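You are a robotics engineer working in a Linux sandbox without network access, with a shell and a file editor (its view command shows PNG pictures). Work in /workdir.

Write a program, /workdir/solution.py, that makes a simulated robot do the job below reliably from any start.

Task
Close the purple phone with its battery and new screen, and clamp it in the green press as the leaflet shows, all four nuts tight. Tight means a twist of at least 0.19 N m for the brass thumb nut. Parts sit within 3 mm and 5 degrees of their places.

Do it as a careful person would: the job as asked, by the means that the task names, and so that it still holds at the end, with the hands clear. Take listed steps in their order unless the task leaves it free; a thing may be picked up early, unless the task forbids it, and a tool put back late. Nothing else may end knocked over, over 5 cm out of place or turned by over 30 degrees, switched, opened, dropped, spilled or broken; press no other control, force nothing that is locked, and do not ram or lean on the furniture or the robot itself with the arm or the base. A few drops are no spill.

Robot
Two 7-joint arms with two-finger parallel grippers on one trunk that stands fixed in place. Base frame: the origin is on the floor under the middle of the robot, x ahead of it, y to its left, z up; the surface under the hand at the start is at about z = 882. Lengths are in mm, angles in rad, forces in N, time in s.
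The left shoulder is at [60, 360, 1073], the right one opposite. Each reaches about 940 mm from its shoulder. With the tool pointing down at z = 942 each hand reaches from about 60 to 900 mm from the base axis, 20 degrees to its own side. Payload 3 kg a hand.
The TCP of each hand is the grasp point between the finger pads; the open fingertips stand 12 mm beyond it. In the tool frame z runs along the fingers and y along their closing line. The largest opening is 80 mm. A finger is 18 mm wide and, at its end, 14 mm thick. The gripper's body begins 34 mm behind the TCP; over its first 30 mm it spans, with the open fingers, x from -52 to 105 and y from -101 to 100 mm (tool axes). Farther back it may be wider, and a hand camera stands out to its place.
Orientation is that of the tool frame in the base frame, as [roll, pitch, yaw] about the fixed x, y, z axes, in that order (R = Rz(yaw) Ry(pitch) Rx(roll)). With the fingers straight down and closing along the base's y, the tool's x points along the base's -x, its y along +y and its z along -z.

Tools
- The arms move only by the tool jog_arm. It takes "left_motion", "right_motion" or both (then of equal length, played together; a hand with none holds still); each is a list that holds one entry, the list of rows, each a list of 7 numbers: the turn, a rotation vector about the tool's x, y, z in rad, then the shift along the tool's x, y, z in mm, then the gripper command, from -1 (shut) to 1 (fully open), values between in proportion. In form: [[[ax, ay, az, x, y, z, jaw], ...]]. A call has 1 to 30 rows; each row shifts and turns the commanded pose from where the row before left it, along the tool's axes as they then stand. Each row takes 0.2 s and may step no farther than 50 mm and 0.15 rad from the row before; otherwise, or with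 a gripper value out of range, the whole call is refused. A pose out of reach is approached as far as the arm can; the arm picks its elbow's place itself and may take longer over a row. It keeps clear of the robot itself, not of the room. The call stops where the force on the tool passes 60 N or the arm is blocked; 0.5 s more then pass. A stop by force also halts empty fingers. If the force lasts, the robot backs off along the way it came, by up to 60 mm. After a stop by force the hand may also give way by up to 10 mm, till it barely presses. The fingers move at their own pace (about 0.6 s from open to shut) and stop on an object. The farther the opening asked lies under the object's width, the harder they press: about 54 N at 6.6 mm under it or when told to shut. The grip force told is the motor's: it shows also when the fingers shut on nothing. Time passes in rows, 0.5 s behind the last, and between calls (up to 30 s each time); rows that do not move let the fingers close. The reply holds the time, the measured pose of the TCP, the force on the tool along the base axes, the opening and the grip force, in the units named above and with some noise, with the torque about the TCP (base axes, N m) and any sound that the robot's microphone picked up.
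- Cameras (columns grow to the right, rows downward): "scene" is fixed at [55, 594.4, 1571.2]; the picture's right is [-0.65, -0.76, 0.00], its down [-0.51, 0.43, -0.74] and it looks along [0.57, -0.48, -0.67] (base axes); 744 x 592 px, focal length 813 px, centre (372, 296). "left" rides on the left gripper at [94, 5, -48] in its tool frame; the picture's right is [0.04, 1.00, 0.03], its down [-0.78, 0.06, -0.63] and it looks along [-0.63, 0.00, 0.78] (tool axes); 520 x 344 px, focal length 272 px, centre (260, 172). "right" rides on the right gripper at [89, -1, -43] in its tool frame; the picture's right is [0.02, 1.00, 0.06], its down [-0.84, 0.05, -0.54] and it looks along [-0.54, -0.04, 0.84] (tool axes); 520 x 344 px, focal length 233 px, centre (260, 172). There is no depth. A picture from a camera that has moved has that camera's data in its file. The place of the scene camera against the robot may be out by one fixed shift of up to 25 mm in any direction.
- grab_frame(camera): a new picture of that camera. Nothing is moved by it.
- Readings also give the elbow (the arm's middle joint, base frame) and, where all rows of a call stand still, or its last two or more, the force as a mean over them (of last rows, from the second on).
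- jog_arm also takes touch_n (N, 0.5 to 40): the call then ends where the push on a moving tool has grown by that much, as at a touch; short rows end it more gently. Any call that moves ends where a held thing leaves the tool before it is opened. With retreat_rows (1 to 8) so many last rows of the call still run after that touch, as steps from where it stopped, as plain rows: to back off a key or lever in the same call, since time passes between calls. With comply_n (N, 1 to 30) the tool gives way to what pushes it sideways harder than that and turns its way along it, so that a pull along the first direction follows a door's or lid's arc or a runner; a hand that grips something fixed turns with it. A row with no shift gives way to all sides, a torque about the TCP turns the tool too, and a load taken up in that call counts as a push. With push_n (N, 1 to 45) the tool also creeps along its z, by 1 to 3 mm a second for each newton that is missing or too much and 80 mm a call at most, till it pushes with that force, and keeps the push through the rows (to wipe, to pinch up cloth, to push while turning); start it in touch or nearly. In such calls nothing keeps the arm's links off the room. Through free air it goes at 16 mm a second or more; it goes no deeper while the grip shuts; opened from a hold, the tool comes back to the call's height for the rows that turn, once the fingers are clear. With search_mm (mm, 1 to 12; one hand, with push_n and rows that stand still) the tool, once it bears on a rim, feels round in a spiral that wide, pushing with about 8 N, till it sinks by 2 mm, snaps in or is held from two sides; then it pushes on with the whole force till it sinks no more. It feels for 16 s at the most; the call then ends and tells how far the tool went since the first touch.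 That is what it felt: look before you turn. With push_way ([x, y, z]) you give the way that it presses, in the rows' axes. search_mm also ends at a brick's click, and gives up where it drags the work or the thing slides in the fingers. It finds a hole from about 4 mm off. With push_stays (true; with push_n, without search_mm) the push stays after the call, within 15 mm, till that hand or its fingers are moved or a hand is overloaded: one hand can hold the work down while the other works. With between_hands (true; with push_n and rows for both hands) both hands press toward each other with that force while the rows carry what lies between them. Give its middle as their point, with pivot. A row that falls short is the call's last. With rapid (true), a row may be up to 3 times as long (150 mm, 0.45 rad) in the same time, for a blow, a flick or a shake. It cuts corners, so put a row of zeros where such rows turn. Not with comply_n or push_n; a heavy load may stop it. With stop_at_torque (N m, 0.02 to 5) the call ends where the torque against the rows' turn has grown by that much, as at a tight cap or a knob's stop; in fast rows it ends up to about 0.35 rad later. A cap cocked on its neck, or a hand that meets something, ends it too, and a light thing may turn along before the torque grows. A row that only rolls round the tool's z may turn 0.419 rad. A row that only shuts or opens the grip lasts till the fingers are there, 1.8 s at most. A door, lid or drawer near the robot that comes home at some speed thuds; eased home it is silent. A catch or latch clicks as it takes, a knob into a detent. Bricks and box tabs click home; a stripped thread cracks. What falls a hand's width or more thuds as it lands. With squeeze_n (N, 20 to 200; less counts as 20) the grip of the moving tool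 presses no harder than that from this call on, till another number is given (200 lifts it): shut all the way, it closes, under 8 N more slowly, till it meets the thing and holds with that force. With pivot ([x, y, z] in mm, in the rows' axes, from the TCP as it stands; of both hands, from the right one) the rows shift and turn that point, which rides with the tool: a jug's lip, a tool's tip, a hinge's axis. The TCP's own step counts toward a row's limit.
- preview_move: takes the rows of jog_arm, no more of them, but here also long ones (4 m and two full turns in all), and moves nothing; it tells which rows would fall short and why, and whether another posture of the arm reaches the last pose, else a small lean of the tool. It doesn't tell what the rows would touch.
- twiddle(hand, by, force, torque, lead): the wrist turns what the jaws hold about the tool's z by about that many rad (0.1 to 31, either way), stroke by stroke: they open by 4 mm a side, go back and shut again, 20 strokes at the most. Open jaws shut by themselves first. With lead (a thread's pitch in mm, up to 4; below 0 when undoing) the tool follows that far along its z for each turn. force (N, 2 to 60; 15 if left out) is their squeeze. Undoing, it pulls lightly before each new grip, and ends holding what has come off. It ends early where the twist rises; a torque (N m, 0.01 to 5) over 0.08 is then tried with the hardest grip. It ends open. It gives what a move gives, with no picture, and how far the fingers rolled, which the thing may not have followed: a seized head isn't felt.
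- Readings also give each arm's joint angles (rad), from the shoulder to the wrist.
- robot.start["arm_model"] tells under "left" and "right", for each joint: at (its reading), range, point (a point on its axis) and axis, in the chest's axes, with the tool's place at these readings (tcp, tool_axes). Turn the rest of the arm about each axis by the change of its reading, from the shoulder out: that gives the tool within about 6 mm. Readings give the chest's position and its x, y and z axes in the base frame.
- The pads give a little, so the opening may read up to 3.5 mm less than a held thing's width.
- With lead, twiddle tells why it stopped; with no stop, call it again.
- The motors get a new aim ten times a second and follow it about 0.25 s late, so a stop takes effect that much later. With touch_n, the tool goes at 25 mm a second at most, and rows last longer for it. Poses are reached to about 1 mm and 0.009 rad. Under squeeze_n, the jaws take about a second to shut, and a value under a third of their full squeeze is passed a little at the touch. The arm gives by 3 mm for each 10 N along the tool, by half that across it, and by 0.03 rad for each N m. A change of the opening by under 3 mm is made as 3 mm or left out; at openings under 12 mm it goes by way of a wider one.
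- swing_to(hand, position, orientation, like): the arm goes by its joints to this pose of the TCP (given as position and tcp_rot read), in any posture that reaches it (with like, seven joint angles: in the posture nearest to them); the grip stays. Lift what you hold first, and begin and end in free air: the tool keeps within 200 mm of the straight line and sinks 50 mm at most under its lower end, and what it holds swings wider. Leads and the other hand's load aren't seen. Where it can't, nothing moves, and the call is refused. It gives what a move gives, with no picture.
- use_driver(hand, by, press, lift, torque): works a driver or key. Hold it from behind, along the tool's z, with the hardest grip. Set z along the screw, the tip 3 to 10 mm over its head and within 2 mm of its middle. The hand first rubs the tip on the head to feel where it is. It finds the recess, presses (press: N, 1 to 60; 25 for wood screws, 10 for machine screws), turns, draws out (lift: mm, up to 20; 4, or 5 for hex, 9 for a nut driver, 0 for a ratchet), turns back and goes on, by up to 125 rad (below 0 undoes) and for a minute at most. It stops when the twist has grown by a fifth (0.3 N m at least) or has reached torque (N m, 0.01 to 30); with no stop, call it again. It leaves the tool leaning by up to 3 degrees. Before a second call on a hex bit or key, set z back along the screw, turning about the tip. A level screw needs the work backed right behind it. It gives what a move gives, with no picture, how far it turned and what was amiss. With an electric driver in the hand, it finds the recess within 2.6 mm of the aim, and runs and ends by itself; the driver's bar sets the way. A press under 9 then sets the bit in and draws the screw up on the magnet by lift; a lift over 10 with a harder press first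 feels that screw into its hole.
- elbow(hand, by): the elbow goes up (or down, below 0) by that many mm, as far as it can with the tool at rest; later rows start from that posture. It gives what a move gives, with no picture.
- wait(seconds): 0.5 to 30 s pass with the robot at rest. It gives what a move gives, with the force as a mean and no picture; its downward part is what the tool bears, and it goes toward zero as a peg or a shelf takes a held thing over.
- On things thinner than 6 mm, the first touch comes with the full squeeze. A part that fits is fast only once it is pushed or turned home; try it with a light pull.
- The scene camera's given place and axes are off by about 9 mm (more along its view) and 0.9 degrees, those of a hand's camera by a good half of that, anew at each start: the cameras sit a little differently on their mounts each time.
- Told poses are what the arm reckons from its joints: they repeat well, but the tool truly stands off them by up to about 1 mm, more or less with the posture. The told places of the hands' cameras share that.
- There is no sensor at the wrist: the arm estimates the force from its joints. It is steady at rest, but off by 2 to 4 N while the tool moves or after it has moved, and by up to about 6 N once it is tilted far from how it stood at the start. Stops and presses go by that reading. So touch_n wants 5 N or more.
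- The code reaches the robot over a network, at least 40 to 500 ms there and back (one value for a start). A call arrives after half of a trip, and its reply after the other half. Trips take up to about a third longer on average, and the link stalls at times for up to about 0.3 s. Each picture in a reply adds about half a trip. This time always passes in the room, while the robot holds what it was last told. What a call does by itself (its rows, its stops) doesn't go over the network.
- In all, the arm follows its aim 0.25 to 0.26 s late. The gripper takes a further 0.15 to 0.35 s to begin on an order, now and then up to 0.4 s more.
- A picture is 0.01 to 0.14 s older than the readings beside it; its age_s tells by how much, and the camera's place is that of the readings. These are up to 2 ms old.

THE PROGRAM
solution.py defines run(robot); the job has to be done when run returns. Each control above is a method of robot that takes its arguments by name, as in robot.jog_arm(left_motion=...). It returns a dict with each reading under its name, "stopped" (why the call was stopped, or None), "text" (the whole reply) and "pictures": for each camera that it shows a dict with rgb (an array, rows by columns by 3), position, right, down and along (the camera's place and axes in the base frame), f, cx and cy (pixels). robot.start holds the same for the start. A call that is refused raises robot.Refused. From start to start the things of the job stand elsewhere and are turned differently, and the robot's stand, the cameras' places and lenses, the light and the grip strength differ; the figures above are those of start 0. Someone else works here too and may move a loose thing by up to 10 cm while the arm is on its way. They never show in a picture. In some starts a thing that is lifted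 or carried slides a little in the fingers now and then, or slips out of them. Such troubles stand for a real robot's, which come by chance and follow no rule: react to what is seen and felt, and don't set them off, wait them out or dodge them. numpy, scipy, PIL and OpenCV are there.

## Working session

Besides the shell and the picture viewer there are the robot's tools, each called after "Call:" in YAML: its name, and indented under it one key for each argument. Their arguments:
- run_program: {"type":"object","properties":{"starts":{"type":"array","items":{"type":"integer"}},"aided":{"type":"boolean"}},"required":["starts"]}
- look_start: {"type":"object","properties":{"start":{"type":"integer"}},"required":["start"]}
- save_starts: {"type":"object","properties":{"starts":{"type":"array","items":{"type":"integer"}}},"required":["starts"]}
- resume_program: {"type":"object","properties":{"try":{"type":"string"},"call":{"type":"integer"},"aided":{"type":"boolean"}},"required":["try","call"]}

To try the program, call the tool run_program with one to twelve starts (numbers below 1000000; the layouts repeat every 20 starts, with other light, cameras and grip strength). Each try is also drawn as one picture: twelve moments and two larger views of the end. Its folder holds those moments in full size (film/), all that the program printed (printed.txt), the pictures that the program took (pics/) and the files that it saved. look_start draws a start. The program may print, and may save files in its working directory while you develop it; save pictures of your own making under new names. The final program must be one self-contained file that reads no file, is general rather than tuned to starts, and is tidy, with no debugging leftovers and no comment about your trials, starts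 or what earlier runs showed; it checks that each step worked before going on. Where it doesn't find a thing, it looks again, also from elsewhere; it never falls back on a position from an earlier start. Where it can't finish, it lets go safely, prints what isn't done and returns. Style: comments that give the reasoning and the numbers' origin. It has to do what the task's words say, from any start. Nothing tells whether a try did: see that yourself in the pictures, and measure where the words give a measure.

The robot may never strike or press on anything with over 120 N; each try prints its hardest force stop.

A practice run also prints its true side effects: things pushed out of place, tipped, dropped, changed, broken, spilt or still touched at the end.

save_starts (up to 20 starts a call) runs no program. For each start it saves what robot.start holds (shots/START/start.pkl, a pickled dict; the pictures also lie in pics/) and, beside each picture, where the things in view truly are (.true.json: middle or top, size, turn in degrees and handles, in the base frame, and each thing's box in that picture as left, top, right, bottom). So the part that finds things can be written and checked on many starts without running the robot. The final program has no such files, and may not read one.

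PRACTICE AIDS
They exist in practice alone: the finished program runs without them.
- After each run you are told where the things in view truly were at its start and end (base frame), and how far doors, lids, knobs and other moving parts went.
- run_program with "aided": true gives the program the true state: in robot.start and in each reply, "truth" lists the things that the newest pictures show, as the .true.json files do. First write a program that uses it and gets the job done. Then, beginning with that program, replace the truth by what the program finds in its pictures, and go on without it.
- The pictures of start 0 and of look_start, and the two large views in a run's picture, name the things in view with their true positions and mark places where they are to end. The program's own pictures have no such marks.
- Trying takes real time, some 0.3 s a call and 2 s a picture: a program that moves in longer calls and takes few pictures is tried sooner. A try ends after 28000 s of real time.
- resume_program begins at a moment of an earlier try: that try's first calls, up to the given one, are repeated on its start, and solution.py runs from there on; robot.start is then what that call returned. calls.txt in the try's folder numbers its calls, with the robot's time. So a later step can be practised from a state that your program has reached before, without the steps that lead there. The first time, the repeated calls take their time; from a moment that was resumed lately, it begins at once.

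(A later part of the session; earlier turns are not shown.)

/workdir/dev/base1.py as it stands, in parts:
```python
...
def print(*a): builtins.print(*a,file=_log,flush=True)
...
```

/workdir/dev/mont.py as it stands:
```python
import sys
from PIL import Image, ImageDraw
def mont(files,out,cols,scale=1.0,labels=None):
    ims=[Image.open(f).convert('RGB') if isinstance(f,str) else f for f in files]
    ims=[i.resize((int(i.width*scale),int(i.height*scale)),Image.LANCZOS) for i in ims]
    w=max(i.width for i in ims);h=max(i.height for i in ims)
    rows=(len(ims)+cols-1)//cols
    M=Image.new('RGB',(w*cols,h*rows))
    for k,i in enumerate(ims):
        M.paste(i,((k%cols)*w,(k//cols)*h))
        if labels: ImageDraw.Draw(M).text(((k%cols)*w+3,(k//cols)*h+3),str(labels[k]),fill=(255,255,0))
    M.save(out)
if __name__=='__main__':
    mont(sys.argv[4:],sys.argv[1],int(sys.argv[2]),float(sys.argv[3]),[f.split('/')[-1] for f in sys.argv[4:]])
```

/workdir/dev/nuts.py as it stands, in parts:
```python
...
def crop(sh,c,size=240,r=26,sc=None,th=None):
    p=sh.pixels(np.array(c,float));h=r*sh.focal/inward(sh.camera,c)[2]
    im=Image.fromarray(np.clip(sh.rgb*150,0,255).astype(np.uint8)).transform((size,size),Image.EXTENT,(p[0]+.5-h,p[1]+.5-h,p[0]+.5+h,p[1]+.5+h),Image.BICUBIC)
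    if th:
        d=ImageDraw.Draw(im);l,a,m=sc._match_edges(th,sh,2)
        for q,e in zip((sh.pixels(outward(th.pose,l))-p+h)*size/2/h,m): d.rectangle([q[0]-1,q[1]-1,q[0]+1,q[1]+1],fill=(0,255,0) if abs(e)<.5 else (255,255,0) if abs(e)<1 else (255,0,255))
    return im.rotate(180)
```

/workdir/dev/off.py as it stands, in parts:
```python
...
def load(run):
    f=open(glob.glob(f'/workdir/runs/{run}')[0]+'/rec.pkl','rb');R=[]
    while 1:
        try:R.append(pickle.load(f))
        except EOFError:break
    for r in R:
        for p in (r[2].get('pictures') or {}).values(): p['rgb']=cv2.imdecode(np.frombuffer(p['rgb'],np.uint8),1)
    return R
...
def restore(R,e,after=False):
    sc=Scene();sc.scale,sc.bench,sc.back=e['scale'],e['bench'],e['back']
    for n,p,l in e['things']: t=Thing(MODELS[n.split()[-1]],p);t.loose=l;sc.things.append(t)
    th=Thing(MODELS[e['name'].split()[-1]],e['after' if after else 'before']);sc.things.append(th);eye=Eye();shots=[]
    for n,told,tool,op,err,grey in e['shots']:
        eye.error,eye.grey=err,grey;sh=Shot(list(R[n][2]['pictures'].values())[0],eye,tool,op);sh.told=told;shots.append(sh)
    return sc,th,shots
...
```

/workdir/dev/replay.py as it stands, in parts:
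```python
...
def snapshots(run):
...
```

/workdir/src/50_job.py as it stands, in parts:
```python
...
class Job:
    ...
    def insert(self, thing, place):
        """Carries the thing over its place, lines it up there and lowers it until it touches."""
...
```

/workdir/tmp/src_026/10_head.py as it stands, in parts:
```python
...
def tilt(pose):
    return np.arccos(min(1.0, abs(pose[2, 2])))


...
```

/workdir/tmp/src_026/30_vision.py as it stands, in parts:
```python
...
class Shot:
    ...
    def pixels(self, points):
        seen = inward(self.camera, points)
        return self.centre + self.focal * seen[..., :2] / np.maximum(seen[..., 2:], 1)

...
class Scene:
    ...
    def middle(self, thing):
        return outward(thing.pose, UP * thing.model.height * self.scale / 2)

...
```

```bash
cd /workdir && ls runs/037_start156/pics | grep png | tail -42 | tr '\n' ' '; cat src/20_models.py | sed -n 60,211p; cat dev/off.py; cat dev/wrap.py
```

```text
228_left.png 230_left.png 235_left.png 240_right.png 242_right.png 249_right.png 251_right.png 254_right.png 256_right.png 260_left.png 264_right.png 267_right.png 269_right.png 271_right.png 273_right.png 275_right.png 277_right.png 279_right.png 281_right.png 283_right.png 285_right.png 288_right.png 292_left.png 296_right.png 298_right.png 300_right.png 303_right.png 305_right.png 307_right.png 311_left.png 315_right.png 318_right.png 320_right.png 322_right.png 324_right.png 326_right.png 328_right.png 330_right.png 332_right.png 336_left.png 341_right.png 343_right.png 
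    def mark(self, x, y, length, width, height, corner=0.0, tint=ANY, sunk=False):
        """The border of a flat patch or of a hole, at height 0 on the underside. Of a sunk one the far side shows."""
        points, normals = outline(length, width, corner)
        faces, least = (unit(normals + UP), 0.6) if sunk else (normals, 0.15)
        self._add_edges(points + [x, y, height], np.cross(UP if height else -UP, normals), faces, least, 0, tint)

    def paint(self, colour, weight, x, y, length, width, height, corner=0.0, band=None):
        """A patch (or a band inside its border) that has this colour, or lacks it if the weight is negative."""
        grid = (np.outer(np.arange(1, 3000), [0.754878, 0.569840]) % 1 - 0.5) * [length, width]  # an even scatter
        depth = -rounded_distance(grid, np.array([length, width]) / 2, corner)
        grid = grid[(depth > 0) & (depth < (band or np.inf))][:100]
        self.patches.append((colour, weight, np.c_[grid + [x, y], np.full(len(grid), height)]))


def rounded_distance(points, half, corner):
    """Signed distance in the plane from a rectangle with round corners."""
    beyond = np.abs(points) - half + corner
    return np.linalg.norm(np.maximum(beyond, 0), axis=-1) + np.minimum(beyond.max(-1), 0) - corner


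MAT, PEDESTAL = 5.0, 12.0  # the small parts lie on a mat, each flat one on a pedestal of its own
BASE_TOP, GUIDE_TOP, STUD_TOP = 14.0, 35.0, 59.2
STUDS = np.array([[-72.0, 43.0], [72.0, -43.0], [-72.0, -43.0], [72.0, 43.0]])  # crosswise
BAY_MIDDLE, BAY_FLOOR = 10.5, 2.8  # the battery's bay in the phone
HANDLE_WIDTH, HANDLE_TOP = 19.8, 34.0


def press_model():
    model = Model("press", 176, 112, BASE_TOP, 2 * np.pi)
    model.block(0, 0, 175.8, 111.5, 0, BASE_TOP, corner=6.2, bevel=1.0, tint=DARKER, rims=(1,))
    model.mark(79.55, 0, 11.4, 48.4, 13.8, tint=YELLOWER)
    for x, y in STUDS:
        model.block(np.sign(x) * 68.54, np.sign(y) * 26.04, 4.24, 16.2, BASE_TOP, 33, tint=LIGHTER, rims=(-1,))
        model.block(np.sign(x) * 62.56, np.sign(y) * 32.02, 16.2, 4.24, BASE_TOP, 33, tint=LIGHTER, rims=(-1,))
        model.block(x, y, 7.45, 7.45, 26, 44, corner=3.72, rims=())
        model.block(x, y, 8, 8, 44, STUD_TOP, corner=4, bevel=1.2, rims=(1,))
    model.paint("green", 0.5, 0, 0, 174, 110, BASE_TOP, band=18)
    model.paint("green", -0.5, 0, 0, 204, 140, BASE_TOP, band=8)
    model.paint("green", 0.2, 0, 0, 100, 60, BASE_TOP)
    model.paint("yellow", 0.3, 79.5, 0, 9, 30, BASE_TOP)
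    return model


def pad_model():
    model = Model("pad", 132, 59, 6, np.pi)
    model.block(0, 0, 132.3, 59.2, 0, 6, corner=4.9, bevel=1.0, tint=REDDER)
    model.paint("red", 1, 0, 0, 132, 59, 6)
    model.paint("red", -0.8, 0, 0, 150, 77, 6, band=6)
    return model


def phone_model():
    model = Model("phone", 132, 59, 7.6, 2 * np.pi)
    model.block(0, 0, 132.25, 59.25, 0.4, 7.6, corner=5.4, bevel=0.2, tint=PURPLER)
    model.mark(0, 0, 129.25, 56.05, 7.6, corner=3.7, tint=DARKER, sunk=True)  # inside of the rim
    model.mark(-43.05, 0, 40.75, 53.7, 4.8, corner=2, tint=BLUER, sunk=True)  # the two boards
    model.mark(53.85, 0, 19.35, 53.7, 5.8, corner=2, tint=GREENER, sunk=True)
    model.mark(-41.05, 7.0, 22.05, 30.25, 6.15, tint=LIGHTER)  # the shield on the blue board
    model.paint("purple", 0.25, 0, 0, 132, 59, 8, band=2)
    model.paint("dark", 0.3, BAY_MIDDLE, 0, 62, 50, 5)
    model.paint("green", 0.3, 54, 0, 18, 52, 5)
    model.paint("pale", 0.15, -41.8, 7.3, 21, 29, 6)
    return model


def battery_model():
    model = Model("battery", 62, 50, 4, 2 * np.pi)
    model.block(0, 0, 62, 50.4, 0, 4, corner=2.3, bevel=1.0, rims=(1,))  # its sides mirror the ground: no lower rim
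    model.mark(14.65, -15.1, 22.7, 10.0, 4.0, tint=LIGHTER)  # the bar code
    model.mark(-26.85, 0, 7.1, 47.7, 4.0, tint=DARKER)  # the black strip and the gold contact on it
    model.mark(-27.05, 13.95, 5.5, 12.4, 4.2, tint=YELLOWER)
    model.paint("pale", 0.3, 4, 0, 52, 48, 4)
    model.paint("dark", 0.35, -26.5, -8, 6, 30, 4)
    model.paint("yellow", 0.35, -26.5, 13.9, 5, 12, 4)
    model.paint("yellow", -0.5, -26.5, 13.9, 19, 26, 4, band=4)
    model.paint("dark", -0.5, 4, 0, 50, 46, 4)
    return model


def screen_model():
    model = Model("screen", 131.6, 58.4, 3, 2 * np.pi)
    model.block(0, 0, 131.65, 58.4, 0, 3, corner=4.9, bevel=0.4, tint=DARKER, rims=(1,))
    model.mark(58.05, 18.1, 12.5, 12.6, 3, tint=BLUER)  # the tab
    model.mark(-62.55, 0, 2.5, 16.6, 3.1, tint=LIGHTER)  # the earpiece
    model.paint("dark", 0.45, 0, 0, 130, 57, 2.4)
    model.paint("dark", -0.4, 0, 0, 148, 75, 2.4, band=5)
    model.paint("blue", 0.3, 57.7, 18.6, 11, 11, 2.4)
    model.paint("dark", 0.25, 57.7, -10, 14, 36, 2.4)
    model.paint("blue", -0.5, -8, 0, 112, 55, 2.4)
    return model


def plate_model():
    model = Model("pressure plate", 168, 108, 8, np.pi)
    model.block(0, 0, 168.1, 108.2, 0.3, 7.7, corner=1.3, bevel=0.3)
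    for x, y in STUDS:
        model.mark(x, y, 9.5, 9.5, 7.7, corner=4.75)
    model.block(0, 0, 63.5, HANDLE_WIDTH, 7.7, HANDLE_TOP, corner=3.2, bevel=3.2, tint=DARKER)
    model.paint("pale", 0.5, 0, 0, 166, 106, 8, band=22)
    model.paint("pale", -0.15, 0, 0, 186, 126, 8, band=7)
    model.paint("dark", 0.25, 0, 0, 58, 18, HANDLE_TOP)
    model.paint("dark", 0.25, 0, 0, 58, 18, 10)
    return model


def spacer_model(tint):
    model = Model("spacer", 20, 20, 8, 0)
    model.block(0, 0, 20.2, 20.2, 0, 8, corner=10.1, tint=tint)
    model.mark(0, 0, 8.7, 8.7, 8, corner=4.35, tint=DARKER)
    model.paint("white", 1.9, 0, 0, 19, 19, 8, corner=9.5, band=4.5)  # the weights sum to 0: only contrast counts
    model.paint("white", -0.7, 0, 0, 6, 6, 8, corner=3)
    model.paint("white", -1.2, 0, 0, 35, 35, 5, corner=17.5, band=4)
    return model


def nut_model():
    model = Model("nut", 27.6, 27.6, 14, 0)  # twelve-sided: 28 over the corners, 27 over the flats
    model.block(0, 0, 15.5, 15.5, 0, 4.5, corner=7.75, rims=(-1,))  # the collar
    model.mark(0, 0, 8.2, 8.2, 0, corner=4.1, tint=DARKER)
    model.block(0, 0, 27.4, 27.4, 4.5, 14, corner=13.7, tint=BRASSIER)
    model.mark(0, 0, 8.2, 8.2, 14, corner=4.1, tint=DARKER)
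    model.paint("yellow", 1, 0, 0, 26, 26, 14, corner=13, band=8)
    model.paint("yellow", -1, 0, 0, 48, 48, 9, corner=24, band=4)
    return model


def pedestal_model(part):
    """Its origin is on its top, where the part lay."""
    model = Model("pedestal", part.length, part.width, PEDESTAL, np.pi)
    model.block(0, 0, 0.85 * part.length, 0.8 * part.width, -PEDESTAL, 0)
    return model


PRESS, PAD, PHONE, BATTERY = press_model(), pad_model(), phone_model(), battery_model()
SCREEN, PLATE, SPACER, NUT = screen_model(), plate_model(), spacer_model(LIGHTER), nut_model()
SPACER_ON_PLATE = spacer_model(ANY)  # there it is no whiter than the ground
KIT = {PRESS: 1, PAD: 2, PHONE: 1, SCREEN: 1, PLATE: 1, BATTERY: 1, NUT: 4, SPACER: 4}
PEDESTALS = {part: pedestal_model(part) for part in (PAD, PHONE, BATTERY, SCREEN, PLATE)}


class Thing:
    """One part, with the pose in which it was last seen."""

    def __init__(self, model, pose):
        self.model, self.pose = model, pose
        self.loose = True  # neither in a hand nor in the press
        self.grasp, self.span = None, None  # the tool's pose in its frame, and its size between the fingers
        self.turned, self.twists = 0.0, [0.0]  # how far a nut has been screwed on, and the twist read at each stroke
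        self.snug = False  # whether a nut has met resistance


"""offline helpers"""
import glob,pickle,sys,json,time
sys.path.insert(0,'/workdir/dev')
from mont import mont
from PIL import Image, ImageDraw
for _f in sorted(glob.glob('/workdir/src/[1-8]*.py')): exec(compile(open(_f).read(),_f,'exec'))
np.set_printoptions(precision=2,suppress=True,linewidth=220)
def note(*a,**k): pass
def toolpose(st,h):
    T=np.eye(4);T[:3,3]=st[h+'_position'];T[:3,:3]=Rotation.from_euler('xyz',st[h+'_tcp_rot']).as_matrix();return T
def mkshot(p,eye,h): return Shot(p,eye,toolpose(p['state'],h),p['state'][h+'_gripper_width'])
def tpose(t): return shift(*t['centre'][:2],t['foot_top_z'][0])@turn(z=np.radians(t['yaw']))
MODELS=dict(press=PRESS,pad=PAD,phone=PHONE,battery=BATTERY,screen=SCREEN,plate=PLATE,spacer=SPACER,nut=NUT)
def truth(s):
    T={}
    for s in(s%20,s%20+20):
      for c in ['scene','left','right']:
        for t in json.load(open(f'/workdir/shots/{s}/pics/000_{c}.true.json'))['things']:
            if 'yaw' in t and t['name'].split()[-1] in MODELS and not any(u['name']==t['name'] and np.linalg.norm(np.subtract(u['centre'],t['centre']))<6 for u in T.values()): T[len(T)]=t
    return list(T.values())
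def truescene(s):
    sc=Scene();T=truth(s);sc.things=[Thing(MODELS[t['name'].split()[-1]],tpose(t)) for t in T]
    sc.scale=[t for t in T if t['name'].endswith('press')][0]['size'][0]/176;return sc
def draw(sc,things,shot,k=2,crop=False):
    im=Image.fromarray(np.clip(shot.rgb*150,0,255).astype(np.uint8)).resize((shot.rgb.shape[1]*k,shot.rgb.shape[0]*k),Image.BICUBIC);d=ImageDraw.Draw(im);A=[]
    for t in things:
        l,a,m=sc._match_edges(t,shot,2)
        for p,e in zip((shot.pixels(outward(t.pose,l))+.5)*k-.5,m):
            d.rectangle([p[0],p[1],p[0]+1,p[1]+1],fill=(0,255,0) if abs(e)<.5 else (255,255,0) if abs(e)<1 else (255,0,255));A.append(p)
    if crop and A: A=np.array(A);im=im.crop((*(A.min(0)-25),*(A.max(0)+25)))
    return im.rotate(180)
def load(run):
    f=open(glob.glob(f'/workdir/runs/{run}')[0]+'/rec.pkl','rb');R=[]
    while 1:
        try:R.append(pickle.load(f))
        except EOFError:break
    for r in R:
        for p in (r[2].get('pictures') or {}).values(): p['rgb']=cv2.imdecode(np.frombuffer(p['rgb'],np.uint8),1)
    return R
from replay import snapshots
def restore(R,e,after=False):
    sc=Scene();sc.scale,sc.bench,sc.back=e['scale'],e['bench'],e['back']
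    for n,p,l in e['things']: t=Thing(MODELS[n.split()[-1]],p);t.loose=l;sc.things.append(t)
    th=Thing(MODELS[e['name'].split()[-1]],e['after' if after else 'before']);sc.things.append(th);eye=Eye();shots=[]
    for n,told,tool,op,err,grey in e['shots']:
        eye.error,eye.grey=err,grey;sh=Shot(list(R[n][2]['pictures'].values())[0],eye,tool,op);sh.told=told;shots.append(sh)
    return sc,th,shots
def ortho(sh,pose,L,W,z,k=6):
    g=np.stack(np.meshgrid(np.arange(-L/2,L/2,1/k),np.arange(W/2,-W/2,-1/k),[z]),-1)[:,:,0]
    return Image.fromarray(np.clip(sample(sh.rgb,sh.pixels(outward(pose,g)))*150,0,255).astype(np.uint8))
K=np.array([1,1,1,1e3,1e3,1e3])


# ======== development wrapper ========
import pickle as _pk, time as _tm, traceback as _tb
_D = dict(t=0.0, n=0, truth=None, log=None, rec=[])
def _f(a):
    if isinstance(a, np.ndarray) and a.shape == (4, 4):
        return "<%.1f %.1f %.1f h%.1f t%.1f>" % (*a[:3, 3], np.degrees(heading(a)), np.degrees(tilt(a)))
    if isinstance(a, (np.ndarray, tuple)) and np.ndim(a): return "[" + " ".join("%.1f" % x if len(a) > 2 else "%.2f" % x for x in a) + "]"
    if isinstance(a, (float, np.floating, np.ndarray)): return "%.2f" % a
    return str(a)
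def note(*a, level=0, truth=None):
    s = " ".join(map(_f, a))
    if truth is not None and _D["truth"]:
        c = [t for t in _D["truth"] if t["name"].endswith(truth.model.name.split()[-1]) and "yaw" in t]
        if c:
            t = min(c, key=lambda t: np.linalg.norm(np.r_[t["centre"][:2], t["foot_top_z"][0]] - truth.pose[:3, 3]))
            s += " TRUE %g %g %g h%g t%g" % (*t["centre"][:2], t["foot_top_z"][0], t["yaw"], t["tilt"])
    print("%s%d %.0f %s" % ("." if level else "", _D["n"], _D["t"], s), file=_D["log"], flush=True)
class _Proxy:
    def __init__(s, r):
        s._r = r; s.start = r.start; s.Refused = r.Refused; s._f = open("rec.pkl", "wb"); s._keep("start", {}, r.start)
    def _keep(s, name, k, r):
        q = dict(r)
        if q.get("pictures"):
            q["pictures"] = {c: dict(p, rgb=cv2.imencode(".png", np.asarray(p["rgb"]))[1].tobytes()) for c, p in q["pictures"].items()}
        _pk.dump((name, k, q), s._f); s._f.flush()
    def __getattr__(s, name):
        def call(**k):
            r = getattr(s._r, name)(**k); _D["n"] += 1; _D["t"] = r.get("time", _D["t"]); _D["truth"] = r.get("truth") or _D["truth"]
            s._keep(name, k, r)
            extra = [l for l in r["text"].split("\n") if "sound" in l.lower() or "heard" in l.lower()]
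            if extra: note("  SOUND", extra)
            if r.get("stopped"): note("  STOP", r["stopped"][:150], level="as was asked" in r["stopped"] or "torque grew" in r["stopped"])
            return r
        return call
_run = run
def run(robot):
    _D["log"] = open("log.txt", "w"); t0 = _tm.process_time()
    try: _run(_Proxy(robot))
    except Exception: note("CRASH", _tb.format_exc()); print("CRASH")
    note("END cpu", _tm.process_time() - t0)
import sys as _sys
_look, _fit = Arm.look, Scene.fit
def _lk(s):
    sh = _look(s); sh.n = _D["n"]; return sh
def _ft(s, th, shots, doubt, *a, **k):
    e = dict(n=_D["n"], who=_sys._getframe(1).f_code.co_name, name=th.model.name, before=th.pose, doubt=doubt, a=a, k=k, scale=s.scale, bench=s.bench, back=s.back, things=[(t.model.name, t.pose, t.loose) for t in s.things if t is not th], shots=[(x.n, x.told, x.tool, x.opening, x.eye.error, x.eye.grey) for x in shots])
    e["share"] = q = _fit(s, th, shots, doubt, *a, **k); e["after"] = th.pose
    if "snap" not in _D: _D["snap"] = open("snap.pkl", "wb")
    _pk.dump(e, _D["snap"]); _D["snap"].flush(); return q
Arm.look, Scene.fit = _lk, _ft
```

```bash
cd /workdir && cat dev/replay.py | head -30; cat > dev/t40.py <<'E'
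import sys;sys.path.insert(0,'dev')
from off import *
R=load('037_start156');S=snapshots('037_start156') if snapshots.__code__.co_argcount==1 else None
es=[e for e in S if e['n']==231 and len(e['shots'])==2]
print(len(es))
for e in es: print(e['who'],round(e['share'],2),round(np.degrees(tilt(e['before']))),round(np.degrees(tilt(e['after']))),e['after'][:3,3])
sc,th,shots=restore(R,es[0],True)
print([t for t in R[231][2]['truth'] if 'nut' in t['name']])
ims=[]
for sh in shots:
    p=sh.pixels(np.array([418,295,900.]));im=Image.fromarray(np.clip(sh.rgb*150,0,255).astype(np.uint8)).crop((p[0]-60,p[1]-60,p[0]+60,p[1]+60)).resize((600,600),Image.BICUBIC).rotate(180);ims.append(im)
W=Image.new('RGB',(1200,600));[W.paste(im,(600*i,0)) for i,im in enumerate(ims)];W.save('tmp/a.png')
E
rm -f tmp/a.png; python dev/t40.py
```

```text
"""replays a run with its own solution.py and stores a snapshot before and after every fit"""
import sys,os,pickle,glob,numpy as np,cv2
def snapshots(run):
    d=glob.glob(f'/workdir/runs/{run}')[0];out='/workdir/tmp/snap_'+os.path.basename(d)+'.pkl'
    if os.path.exists(out): return pickle.load(open(out,'rb'))
    if os.path.exists(d+'/snap.pkl'):
        f=open(d+'/snap.pkl','rb');S=[]
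        while 1:
            try:S.append(pickle.load(f))
            except EOFError:return S
    from off import load
    R=load(run);src=open(d+'/solution.py').read().split('# ======== development')[0];G={'note':lambda *a,**k:None};exec(src,G);S=[];N=[0]
    class Fake:
        start=R[0][2];Refused=KeyError
        def __getattr__(s,n):
            def f(**k): N[0]+=1;assert R[N[0]][0]==n;return R[N[0]][2]
            return f
    look=G['Arm'].look
    def lk(s): sh=look(s);sh.n=N[0];return sh
    G['Arm'].look=lk;fit=G['Scene'].fit
    def ft(s,th,shots,doubt,*a,**k):
        e=dict(n=N[0],who=sys._getframe(1).f_code.co_name,name=th.model.name,before=th.pose,doubt=doubt,a=a,k=k,scale=s.scale,bench=s.bench,back=s.back,things=[(t.model.name,t.pose,t.loose) for t in s.things if t is not th],shots=[(x.n,x.told,x.tool,x.opening,x.eye.error,x.eye.grey) for x in shots])
        e['share']=q=fit(s,th,shots,doubt,*a,**k);e['after']=th.pose;S.append(e);return q
    G['Scene'].fit=ft;G['run'](Fake());pickle.dump(S,open(out,'wb'));return S
19
measure 0.38 0 0 [425.64 294.25 877.47]
refit 0.36 0 3 [426.78 295.16 876.16]
refit 0.33 40 57 [434.35 303.63 871.37]
refit 0.33 86 59 [434.15 304.13 871.53]
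refit 0.34 40 30 [423.93 297.69 881.09]
refit 0.43 86 67 [414.5  298.76 901.17]
refit 0.33 40 42 [416.71 296.13 876.15]
refit 0.35 86 70 [414.58 291.42 892.11]
refit 0.51 40 52 [420.37 286.4  891.7 ]
refit 0.41 86 74 [421.53 287.69 888.21]
refit 0.49 40 48 [420.19 287.44 892.28]
refit 0.43 86 73 [421.15 285.86 890.54]
refit 0.48 40 49 [420.11 287.19 892.1 ]
refit 0.4 86 54 [424.87 287.9  889.39]
refit 0.43 40 65 [433.62 292.83 882.51]
refit 0.31 86 76 [426.93 293.31 890.64]
refit 0.46 40 63 [430.74 302.18 880.89]
refit 0.27 86 80 [434.19 302.04 878.69]
refit 0.35 0 46 [420.04 294.55 891.69]
[{'name': 'brass thumb nut', 'centre': [512.0, 254.0, 896.0], 'size': [28.0, 28.0, 14.0], 'yaw': 104.0, 'tilt': 0, 'foot_top_z': [889.0, 903.0]}, {'name': 'brass thumb nut', 'centre': [524.0, 206.0, 896.0], 'size': [28.0, 28.0, 14.0], 'yaw': 104.0, 'tilt': 0, 'foot_top_z': [889.0, 903.0]}, {'name': 'brass thumb nut', 'centre': [555.0, 237.0, 896.0], 'size': [28.0, 28.0, 14.0], 'yaw': -156.0, 'tilt': 0, 'foot_top_z': [889.0, 903.0]}, {'name': 'brass thumb nut', 'centre': [418.0, 295.0, 900.0], 'size': [28.0, 28.0, 14.0], 'yaw': -122.0, 'tilt': 129, 'foot_top_z': [881.0, 919.0]}]
```

View /workdir/tmp/a.png

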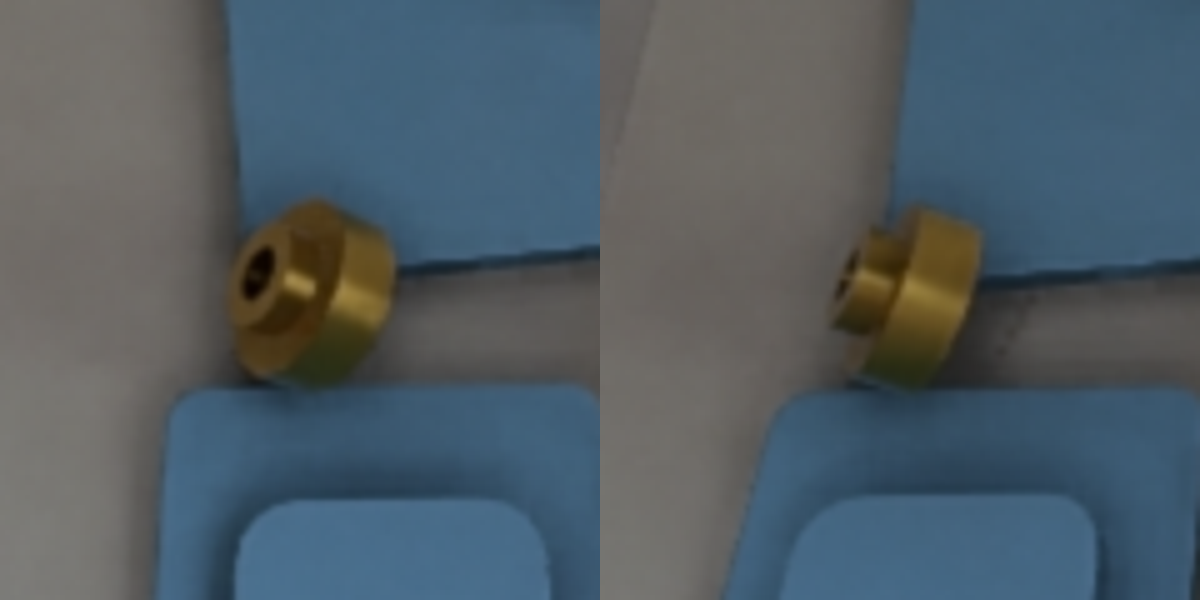

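```bash
cd /workdir && ls -lt dev | head -40; cat build.py; cat src/10_head.py | sed -n 1,85p; grep -l INJECT dev/*; tail -40 runs/036_start213/solution.py | cut -c1-200
```

```text
total 284
-rw-r--r-- 1 agent agent  786 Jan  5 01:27 t40.py
-rw-r--r-- 1 agent agent  742 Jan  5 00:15 x_bear.py
-rw-r--r-- 1 agent agent  844 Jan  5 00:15 t32.py
-rw-r--r-- 1 agent agent 1658 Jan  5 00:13 t31.py
-rw-r--r-- 1 agent agent 1474 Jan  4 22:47 layers.py
-rw-r--r-- 1 agent agent  517 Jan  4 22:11 tl.py
-rw-r--r-- 1 agent agent 1382 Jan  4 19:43 t30.py
-rw-r--r-- 1 agent agent  332 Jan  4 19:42 t37.py
-rw-r--r-- 1 agent agent 1024 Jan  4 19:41 t36.py
-rw-r--r-- 1 agent agent 1352 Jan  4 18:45 lint.py
-rw-r--r-- 1 agent agent  716 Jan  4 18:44 t35.py
-rw-r--r-- 1 agent agent  406 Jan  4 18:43 t34.py
-rw-r--r-- 1 agent agent  969 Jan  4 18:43 t33.py
-rw-r--r-- 1 agent agent 1616 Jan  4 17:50 t29.py
-rw-r--r-- 1 agent agent  413 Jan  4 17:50 t28.py
-rwxr-xr-x 1 agent agent  457 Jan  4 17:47 sm.sh
-rw-r--r-- 1 agent agent 1311 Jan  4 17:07 t27.py
-rw-r--r-- 1 agent agent 2585 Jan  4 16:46 x_thread2.py
-rw-r--r-- 1 agent agent 2076 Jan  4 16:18 x_thread.py
-rw-r--r-- 1 agent agent  835 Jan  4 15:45 t26.py
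-rw-r--r-- 1 agent agent  661 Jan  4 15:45 t25.py
-rw-r--r-- 1 agent agent  684 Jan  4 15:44 t24.py
-rw-r--r-- 1 agent agent 1227 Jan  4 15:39 tq.py
-rw-r--r-- 1 agent agent  926 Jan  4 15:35 calls.py
-rw-r--r-- 1 agent agent  442 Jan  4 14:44 last.py
-rw-r--r-- 1 agent agent 1074 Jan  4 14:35 x_drop.py
-rw-r--r-- 1 agent agent  999 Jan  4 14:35 slips.py
-rw-r--r-- 1 agent agent  940 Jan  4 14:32 t23.py
-rw-r--r-- 1 agent agent 1514 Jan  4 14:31 t22.py
-rw-r--r-- 1 agent agent 1707 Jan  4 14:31 nuts.py
-rw-r--r-- 1 agent agent 1647 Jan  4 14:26 x_flip.py
-rw-r--r-- 1 agent agent 1407 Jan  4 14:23 t21.py
-rw-r--r-- 1 agent agent 1135 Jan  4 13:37 x_prev.py
-rw-r--r-- 1 agent agent 2244 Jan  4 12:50 t20.py
-rw-r--r-- 1 agent agent 1765 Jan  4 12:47 t19.py
-rw-r--r-- 1 agent agent 1028 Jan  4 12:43 t18.py
-rw-r--r-- 1 agent agent  502 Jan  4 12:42 t17.py
-rw-r--r-- 1 agent agent  936 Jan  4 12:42 t16.py
-rw-r--r-- 1 agent agent 2141 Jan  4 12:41 ev.py
import glob,re,sys
src=''.join(open(f).read().rstrip('\n')+'\n\n\n' for f in sorted(glob.glob('/workdir/src/*.py'))).rstrip('\n')+'\n'
if 'final' in sys.argv: src=re.sub(r'(?m)^ *note\(.*\n','',src)
else:
    src+=open('/workdir/dev/wrap.py').read()
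    for f in sys.argv[1:]: src+='\n'+open(f).read()
compile(src,'s','exec');open('/workdir/solution.py','w').write(src);print(len(src.split('\n')),'lines')
"""Closes the phone and clamps it in the screen press, in the leaflet's order.

Pad, phone, battery, screen, pad, pressure plate, four spacers, four thumb nuts.
The phone's green board and the screen's blue tab go to the press's yellow mark,
the battery's gold contact toward the phone's blue board.

The fits are about half a millimetre, while the told place of a hand camera is
off by 5 mm. So each hand first calibrates its camera on the press. After that
a thing is found by its colours and measured by fitting the edges of its model:
before the grip, in the hand just over its place, and after it is let go.

Poses are 4 x 4 matrices; lengths are in mm, angles in rad.
"""
import contextlib

import cv2
import numpy as np
from scipy.spatial.transform import Rotation


class Trouble(Exception):
    """A step that did not work out; the text says what was amiss."""


# ---------------------------------------------------------------- geometry

UP = np.array([0.0, 0.0, 1.0])


def shift(x=0.0, y=0.0, z=0.0):
    pose = np.eye(4)
    pose[:3, 3] = x, y, z
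    return pose


def turn(x=0.0, y=0.0, z=0.0):
    pose = np.eye(4)
    pose[:3, :3] = Rotation.from_rotvec([x, y, z]).as_matrix()
    return pose


def from_step(step):
    """The pose for a shift and a rotation vector (six numbers)."""
    return shift(*step[:3]) @ turn(*step[3:])


def step_between(start, end):
    """The shift and rotation vector from one pose to another, in the first one's axes."""
    relative = np.linalg.inv(start) @ end
    return np.r_[relative[:3, 3], Rotation.from_matrix(relative[:3, :3]).as_rotvec()]


def outward(pose, points):
    """Points given in the pose's frame, in the frame that the pose is given in."""
    return np.asarray(points) @ pose[:3, :3].T + pose[:3, 3]


def inward(pose, points):
    return (np.asarray(points) - pose[:3, 3]) @ pose[:3, :3]


def unit(vectors):
    return vectors / (np.linalg.norm(vectors, axis=-1, keepdims=True) + 1e-9)


def wrap(angle, period=2 * np.pi):
    return (angle + period / 2) % period - period / 2


def heading(pose):
    """The turn about the vertical, read from the y axis, so that it suits things and tools alike."""
    return np.arctan2(-pose[0, 1], pose[1, 1])


def tilt(pose):
    return np.arccos(min(1.0, abs(pose[2, 2])))


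def level_distance(one, other):
    return np.linalg.norm(one[:2, 3] - other[:2, 3])


DOWN = turn(y=np.pi)  # the tool with its fingers straight down, at heading 0


dev/sm.sh
dev/x_drop.py
            q["pictures"] = {c: dict(p, rgb=cv2.imencode(".png", np.asarray(p["rgb"]))[1].tobytes()) for c, p in q["pictures"].items()}
        _pk.dump((name, k, q), s._f); s._f.flush()
    def __getattr__(s, name):
        def call(**k):
            r = getattr(s._r, name)(**k); _D["n"] += 1; _D["t"] = r.get("time", _D["t"]); _D["truth"] = r.get("truth") or _D["truth"]
            s._keep(name, k, r)
            extra = [l for l in r["text"].split("\n") if "sound" in l.lower() or "heard" in l.lower()]
            if extra: note("  SOUND", extra)
            if r.get("stopped"): note("  STOP", r["stopped"][:150], level="as was asked" in r["stopped"] or "torque grew" in r["stopped"])
            return r
        return call
_run = run
def run(robot):
    _D["log"] = open("log.txt", "w"); t0 = _tm.process_time()
    try: _run(_Proxy(robot))
    except Exception: note("CRASH", _tb.format_exc()); print("CRASH")
    note("END cpu", _tm.process_time() - t0)
import sys as _sys
_look, _fit = Arm.look, Scene.fit
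def _lk(s):
    sh = _look(s); sh.n = _D["n"]; return sh
def _ft(s, th, shots, doubt, *a, **k):
    e = dict(n=_D["n"], who=_sys._getframe(1).f_code.co_name, name=th.model.name, before=th.pose, doubt=doubt, a=a, k=k, scale=s.scale, bench=s.bench, back=s.back, things=[(t.model.name, t.pose, t.loo
    e["share"] = q = _fit(s, th, shots, doubt, *a, **k); e["after"] = th.pose
    if "snap" not in _D: _D["snap"] = open("snap.pkl", "wb")
    _pk.dump(e, _D["snap"]); _D["snap"].flush(); return q
Arm.look, Scene.fit = _lk, _ft

def run(robot):
    import sys
    _D["log"]=sys.stdout
    st=robot.start;h=min(("left","right"),key=lambda h:st[h+"_position"][2])
    a=Arm.__new__(Arm);a.robot,a.side,a.reply,a.bias,a.opening=robot,h,st,np.eye(4),0.0;a.aim=a.pose
    P=a.pose;v=unit(P[:2,3]-[60,360 if h=="left" else -360]);w=np.array([-v[1],v[0]])
    def show(tag):
        d=(a.pose-P)[:3,3];F=a.reading("ft_force");print(tag,"d %.1f %.1f %.1f F %.0f %.0f %.0f T %.2f"%(d[:2]@v,d[:2]@w,d[2],F[:2]@v,F[:2]@w,F[2],a.torque),end=" | ")
    for off,n in((0,1),(1.5,1),(3,1),(4.5,1),(0,4),(3,4)):
        Q=a.aim
        a.play([shift(*-v*off*k/n,-7*k/n)@Q for k in range(1,n+1)]+[shift(*-v*off,-7)@Q]*2);show("in%.1f n%d"%(off,n))
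        a.play([Q]*3);show("up");print()
```

```bash
cd /workdir && ls dev; cat dev/x_drop.py; cat dev/x_res*.py 2>/dev/null; cat dev/slips.py; cat src/40_arm.py; ls runs | awk -F_ '{print $1}' | uniq -c | tr '\n' ' '
```

```text
ba.py
base0.py
base1.py
calls.py
e1.py
e2.py
ed.py
ev.py
geo.py
last.py
layers.py
lg.sh
lint.py
meas.py
mont.py
nuts.py
off.py
pfit.py
replay.py
slips.py
sm.sh
st.py
t1.py
t10.py
t11.py
t12.py
t13.py
t14.py
t15.py
t16.py
t17.py
t18.py
t19.py
t2.py
t20.py
t21.py
t22.py
t23.py
t24.py
t25.py
t26.py
t27.py
t28.py
t29.py
t3.py
t30.py
t31.py
t32.py
t33.py
t34.py
t35.py
t36.py
t37.py
t4.py
t40.py
t5.py
t6.py
t7.py
t8.py
t9.py
tl.py
tq.py
wrap.py
x_bear.py
x_drop.py
x_flip.py
x_prev.py
x_thread.py
x_thread2.py
x_two.py


_play = Arm.play
_X = dict(rng=None, count={})
def _pl(s, path, **o):
    if _X["rng"] is None: _X["rng"] = np.random.default_rng(int(np.asarray(s.robot.start["pictures"]["left"]["rgb"]).sum()) + int(_tm.time()))
    rng = _X["rng"]
    if s.load and not o and len(path) > 6 and path[-1][2, 3] > s.aim[2, 3] + 40 and _X["count"].get(s.load.model, 0) < KIT[s.load.model] and rng.random() < 0.5:
        _X["count"][s.load.model] = _X["count"].get(s.load.model, 0) + 1
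        k = int(rng.integers(2, 5) if rng.random() < 0.4 else rng.integers(2, len(path) - 2)); keep = s.opening
        poses = [s.aim] + path[:k + 4]
        rows = [np.r_[st[3:], st[:3], (keep if i < k else s.load.span + 8) / 40 - 1].tolist() for i, st in enumerate(step_between(a, b) for a, b in zip(poses, poses[1:]))]
        s.reply = s.robot.jog_arm(**{s.side + "_motion": [rows]}); s.aim = poses[-1]
        _play(s, [s.aim])
        note("INJECT drop", s.load.model.name, k, len(path), s.pose)
        return "injected: the held thing left the tool"
    return _play(s, path, **o)
Arm.play = _pl
import sys,os; sys.path.insert(0,'/workdir/dev')
from off import *
for d in sorted(glob.glob('/workdir/runs/'+sys.argv[1]+'*')):
    if not os.path.exists(d+'/log.txt') or 'left the tool' not in open(d+'/log.txt').read() or d.endswith('016_start122'): continue
    if not os.path.exists(d+'/rec.pkl'): print(d,'no rec'); continue
    R=load(os.path.basename(d))
    for n,(name,k,r) in enumerate(R):
        if r.get('stopped') and 'left the tool' in r['stopped']:
            side='left' if 'left_motion' in k else 'right'
            g=max(i for i in range(n) if 'squeeze_n' in R[i][1]); p=max(i for i in range(n) if side+'_position' in R[i][2])
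            print(os.path.basename(d),n,r['stopped'][11:17],'of',len(k[side+'_motion'][0]),'touch' if 'touch_n' in k else '','w',R[g][2][side+'_gripper_width'],'->',r[side+'_gripper_width'],'F',r[side+'_finger_force'],'dt%.1f'%(r['time']-R[g][2]['time']),'moved',np.subtract(r[side+'_position'],R[g][2][side+'_position']).round(),'thud' in r['text'])
# ------------------------------------------------------------------ moving

ROW_SHIFT, ROW_TURN, ROW_ROLL = 45.0, 0.14, 0.41  # just under what one row may do


class Arm:
    """One arm with its hand and camera."""

    def __init__(self, robot, side):
        self.robot, self.side, self.reply = robot, side, robot.start
        self.way = 1 if side == "left" else -1  # along y, to its own side
        joints = robot.start["arm_model"][side]
        self.shoulder = shift(*np.add(robot.start["chest position"], joints["point"][0]))
        # The last joint's range, as the tool's heading less the arm's bearing.
        self.wrist_way = -np.sign(np.dot(joints["axis"][6], joints["tool_axes"][2]))
        self.twist_range = np.sort(self.wrist_way * np.array(joints["range"][6]))
        self.eye = Eye()
        self.bias = np.eye(4)  # carries this arm's told poses into the frame that both arms share
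        self.opening = 80.0  # as last asked
        self.load = None  # the thing that the jaws have been shut on
        self.aim = self.pose  # rows start from the commanded pose, which is not told and so is reckoned here

    def reading(self, name):
        return np.asarray(self.reply[f"{self.side}_{name}"], float)

    @property
    def pose(self):
        rotation = Rotation.from_euler("xyz", self.reading("tcp_rot")).as_rotvec()
        return self.bias @ from_step(np.r_[self.reading("position"), rotation])

    @property
    def width(self):
        return float(self.reading("gripper_width"))

    @property
    def torque(self):
        """About the vertical."""
        return float(self.reading("ft_torque")[2])

    def bearing(self, pose):
        x, y = pose[:2, 3] - self.shoulder[:2, 3]
        return np.arctan2(y, x)

    def twist(self, pose):
        """About where the wrist stands when the tool has this pose."""
        middle = self.twist_range.mean()
        return middle + wrap(heading(pose) - self.bearing(pose) - middle)

    def wrist_room(self, pose):
        return np.ptp(self.twist_range) / 2 - abs(self.twist(pose) - self.twist_range.mean())

    def reach_room(self, pose):
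        """How much farther the arm could stretch. Its links, from arm_model: 719 mm to the wrist, 88 across, 207."""
        x, y, z = inward(pose, self.shoulder[:3, 3])
        return 719 - np.hypot(np.hypot(x, y) - 88, z + 207)

    def ease(self, pose):
        """How far a place on the bench lies inside the ring that the upright hand reaches; 40 mm are plenty."""
        distance = level_distance(self.shoulder, pose)
        return min(distance - 260, 795 - distance, 40)

    def within_reach(self, pose):
        while self.reach_room(pose) < 20:
            pose = shift(*5 * unit(self.shoulder[:2, 3] - pose[:2, 3])) @ pose
        return pose

    def look(self):
        picture = self.robot.grab_frame(camera=self.side)["pictures"][self.side]
        return Shot(picture, self.eye, self.pose, self.width, self.bias)

    def line(self, start, end, stride=ROW_SHIFT):
        """One pose for each row of a straight move. The hand turns the way that the wrist can."""
        swing = self.twist(end) + self.bearing(end) - self.twist(start) - self.bearing(start)
        lean = step_between(turn(z=swing) @ start, end)[3:]
        travel = end[:3, 3] - start[:3, 3]
        count = int(max(np.linalg.norm(travel) / stride, (abs(swing) + np.linalg.norm(lean)) / ROW_TURN)) + 1
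        return [shift(*start[:3, 3] + part * travel) @ turn(z=part * swing) @ shift(*-start[:3, 3]) @ start
                @ turn(*part * lean) for part in np.arange(1, count + 1) / count]

    def order(self, control, **arguments):
        try:
            self.reply = control(**arguments)
        except self.robot.Refused as refusal:
            raise Trouble(f"a move of the {self.side} arm was refused ({refusal})") from refusal

    def play(self, path, **options):
        """Runs through the poses, a row for each. Returns why the robot stopped early, or None."""
        for first in range(0, len(path), 30):
            poses = [self.aim] + path[first:first + 30]
            steps = [step_between(start, end) for start, end in zip(poses, poses[1:])]
            rows = [np.r_[step[3:], step[:3], self.opening / 40 - 1].tolist() for step in steps]
            self.order(self.robot.jog_arm, **{f"{self.side}_motion": [rows]}, **options)
            self.aim = poses[-1]
            if self.reply["stopped"]:
                self.aim = self.pose
                return self.reply["stopped"]
        return None

    def go(self, *waypoints, stride=ROW_SHIFT):
        """Moves through free air."""
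        path = []
        for start, end in zip((self.aim,) + waypoints, waypoints):
            path += self.line(start, end, stride) + [end]  # the row at rest lets the lagging arm catch up
        travel = np.linalg.norm(path[-1][:3, 3] - self.aim[:3, 3])
        stopped = self.play(path)
        miss = step_between(self.aim, self.pose)
        note("  go", self.side, self.aim, miss[:3], miss[3:] * 1000, level=1)
        if stopped or np.linalg.norm(miss[:3]) > 8 or np.linalg.norm(miss[3:]) > 0.06:
            self.aim = self.pose
            raise Trouble(f"the {self.side} arm did not get where it was sent ({stopped or 'it fell short'})")
        self.correct_aim(min(0.3 + travel / 200, 0.85))

    def correct_aim(self, trust):
        """The reckoning drifts with the way gone, while a free move lands only 0.3 mm off by chance."""
        self.aim = self.aim @ from_step(step_between(self.aim, self.pose) * np.repeat([trust, 0.3], 3))

    def feel(self, *waypoints, force, stride=5.0):
        """Moves slowly and stops at a touch. Returns how far short of the last waypoint the tool stands."""
        path = []
        for start, end in zip((self.aim,) + waypoints, waypoints):
            path += self.line(start, end, stride)
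        if self.play(path, touch_n=force):
            # The commanded pose is left on the line, as far along as the tool got.
            way = unit(end[:3, 3] - start[:3, 3])
            self.aim = shift(*way * (way @ (self.pose[:3, 3] - end[:3, 3]))) @ end
        return unit(end[:3, 3] - start[:3, 3]) @ (end[:3, 3] - self.pose[:3, 3])

    def swing(self, pose):
        """Goes by the joints to a pose high over the bench, in the posture most like the one that it began in."""
        told = np.linalg.inv(self.bias) @ pose
        self.order(self.robot.swing_to, hand=self.side, position=told[:3, 3].tolist(),
                   orientation=Rotation.from_matrix(told[:3, :3]).as_euler("xyz").tolist(),
                   like=list(self.robot.start[f"{self.side}_joint angles"]))
        note("  swing", self.side, self.reading("joint angles"), step_between(pose, self.pose) * [1, 1, 1, 1e3, 1e3, 1e3], level=1)
        self.aim = self.pose
        if self.reply["stopped"]:
            raise Trouble(f"the {self.side} arm did not get where it was sent ({self.reply['stopped']})")

    def set_jaws(self, opening, **options):
        self.opening = opening
        self.play([self.aim], **options)

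    def roll(self, start, angle, sink=0.0, stride=ROW_ROLL, **options):
        """Steps to the start, then turns about the tool's axis, clockwise as seen from above, and sinks along it."""
        count = int(abs(angle) / stride) + 1
        path = self.line(self.aim, start)
        path += [start @ shift(z=part * sink) @ turn(z=part * angle) for part in np.arange(1, count + 1) / count]
        stopped = self.play(path, **options)
        if abs(step_between(self.aim, self.pose)[5]) > 0.08:  # the wrist has come to its stop
            self.aim = self.pose
        return stopped

    @property
    def wrist(self):
        """The wrist's true twist."""
        return self.wrist_way * self.reading("joint angles")[6]


      1 002       1 003       2 005       1 006       1 007       1 008       1 009       1 010       2 011       2 012      12 013       3 014       1 015       4 016       1 017       4 018      10 019       1 020       1 021       1 022       8 023       6 024      10 025       4 026      10 027       2 028       1 029       1 030       1 031       1 032       1 033      10 034       2 035       1 036       4 037 
```

```bash
cd /workdir && cat > dev/t41.py <<'E'
"""all several-shot measurements of things that truly lay askew"""
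import sys,os;sys.path.insert(0,'dev')
from off import *
C=[]
for d in sorted(glob.glob('runs/0[1-9]*')):
    run=os.path.basename(d)
    if not os.path.exists(d+'/snap.pkl') or not os.path.exists(d+'/log.txt'): continue
    if 'left the tool' not in open(d+'/log.txt').read(): continue
    S=[e for e in snapshots(run) if e['who']=='measure' and len(e['shots'])>1]
    if not S: continue
    R=load(run);seen={}
    for e in S:
        T=[t for s in e['shots'] for t in R[s[0]][2].get('truth') or [] if t['name'].endswith(e['name'].split()[-1]) and 'yaw' in t]
        if not T: continue
        t=min(T,key=lambda t:np.linalg.norm(t['centre'][:2]-e['before'][:2,3]))
        if t['tilt']>4 and np.linalg.norm(t['centre'][:2]-e['before'][:2,3])<30:
            key=(t['name'],tuple(t['centre']));seen[key]=seen.get(key,0)+1
            if seen[key]>4: continue
            sc,th,shots=restore(R,e)
            C.append(dict(run=run,n=e['n'],t=t,e=e,pics={s[0]:(None,None,dict(pictures=R[s[0]][2]['pictures'])) for s in e['shots']}))
            print(run,e['n'],e['name'],len(shots),t['centre'],t['tilt'],(sc.middle(th)-t['centre']).round())
pickle.dump(C,open('tmp/askew.pkl','wb'));print(len(C))
E
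time python dev/t41.py; nproc
```

```text
016_start129 217 nut 2 [608.0, 207.0, 891.0] 32 [ 1.  1. -1.]
016_start129 219 nut 3 [608.0, 207.0, 891.0] 32 [ 1.  1. -0.]
018_start100 66 pad 3 [488.0, 129.0, 904.0] 42 [ 4. -2. -0.]
018_start100 66 pad 3 [488.0, 129.0, 904.0] 42 [-3. -4. 15.]
018_start100 66 pad 3 [488.0, 129.0, 904.0] 42 [-9. 10. 15.]
018_start100 66 pad 3 [488.0, 129.0, 904.0] 42 [  6. -13. -15.]
018_start100 120 pad 2 [488.0, 131.0, 906.0] 40 [ 0. -1. -1.]
018_start100 122 pad 3 [488.0, 131.0, 906.0] 40 [ 0. -0.  1.]
018_start100 130 pad 2 [488.0, 132.0, 907.0] 40 [ 0. -1. -0.]
018_start100 132 pad 3 [488.0, 132.0, 907.0] 40 [0. 0. 0.]
018_start106 74 phone 2 [371.0, 139.0, 884.0] 16 [-0. -1. -3.]
018_start106 76 phone 3 [371.0, 139.0, 884.0] 16 [-0. -0.  1.]
018_start106 84 phone 2 [371.0, 139.0, 884.0] 16 [-0. -0.  1.]
018_start106 86 phone 3 [371.0, 139.0, 884.0] 16 [-0. -0.  1.]
018_start122 162 pad 2 [720.0, -93.0, 885.0] 14 [ 1.  1. -2.]
018_start122 164 pad 3 [720.0, -93.0, 885.0] 14 [1. 1. 1.]
018_start122 172 pad 2 [720.0, -93.0, 885.0] 14 [1. 1. 1.]
018_start122 174 pad 3 [720.0, -93.0, 885.0] 14 [1. 1. 0.]
018_start129 150 screen 2 [459.0, 31.0, 886.0] 6 [-5.  0.  2.]
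018_start129 152 screen 3 [459.0, 31.0, 886.0] 6 [ 0. -1. -2.]
018_start129 154 screen 4 [459.0, 31.0, 886.0] 6 [-0. -0. -0.]
018_start129 162 screen 2 [459.0, 31.0, 886.0] 6 [-0. -0.  0.]
019_start129 223 nut 2 [608.0, 207.0, 891.0] 32 [ 1.  0. -3.]
019_start129 225 nut 3 [608.0, 207.0, 891.0] 32 [-1.  0.  1.]
023_start125 93 battery 2 [455.0, 148.0, 900.0] 15 [-4. -1. -1.]
023_start125 95 battery 3 [455.0, 148.0, 900.0] 15 [-0. -1. -1.]
023_start149 217 nut 2 [605.0, 207.0, 892.0] 42 [ 1.  2. -6.]
023_start149 219 nut 3 [605.0, 207.0, 892.0] 42 [-0.  1. -1.]
025_start152 180 battery 3 [418.0, 153.0, 901.0] 7 [-1. -0.  5.]
025_start152 184 battery 2 [418.0, 153.0, 901.0] 7 [-0.  1.  1.]
025_start152 186 battery 3 [418.0, 153.0, 901.0] 7 [0. 0. 0.]
025_start152 194 battery 2 [419.0, 153.0, 901.0] 7 [-1.  0.  0.]
025_start152 196 battery 3 [419.0, 153.0, 901.0] 7 [-0.  0. -0.]
037_start156 231 nut 2 [418.0, 295.0, 900.0] 129 [  2.  -3. -12.]
037_start156 237 nut 2 [418.0, 295.0, 900.0] 129 [  7.  -1. -15.]
037_start156 243 nut 2 [418.0, 295.0, 900.0] 129 [  6.  -1. -13.]
037_start156 261 nut 2 [418.0, 295.0, 900.0] 129 [  7.  -1. -15.]
37
2
real	0m10.241s
user	0m7.951s
sys	0m0.484s
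```

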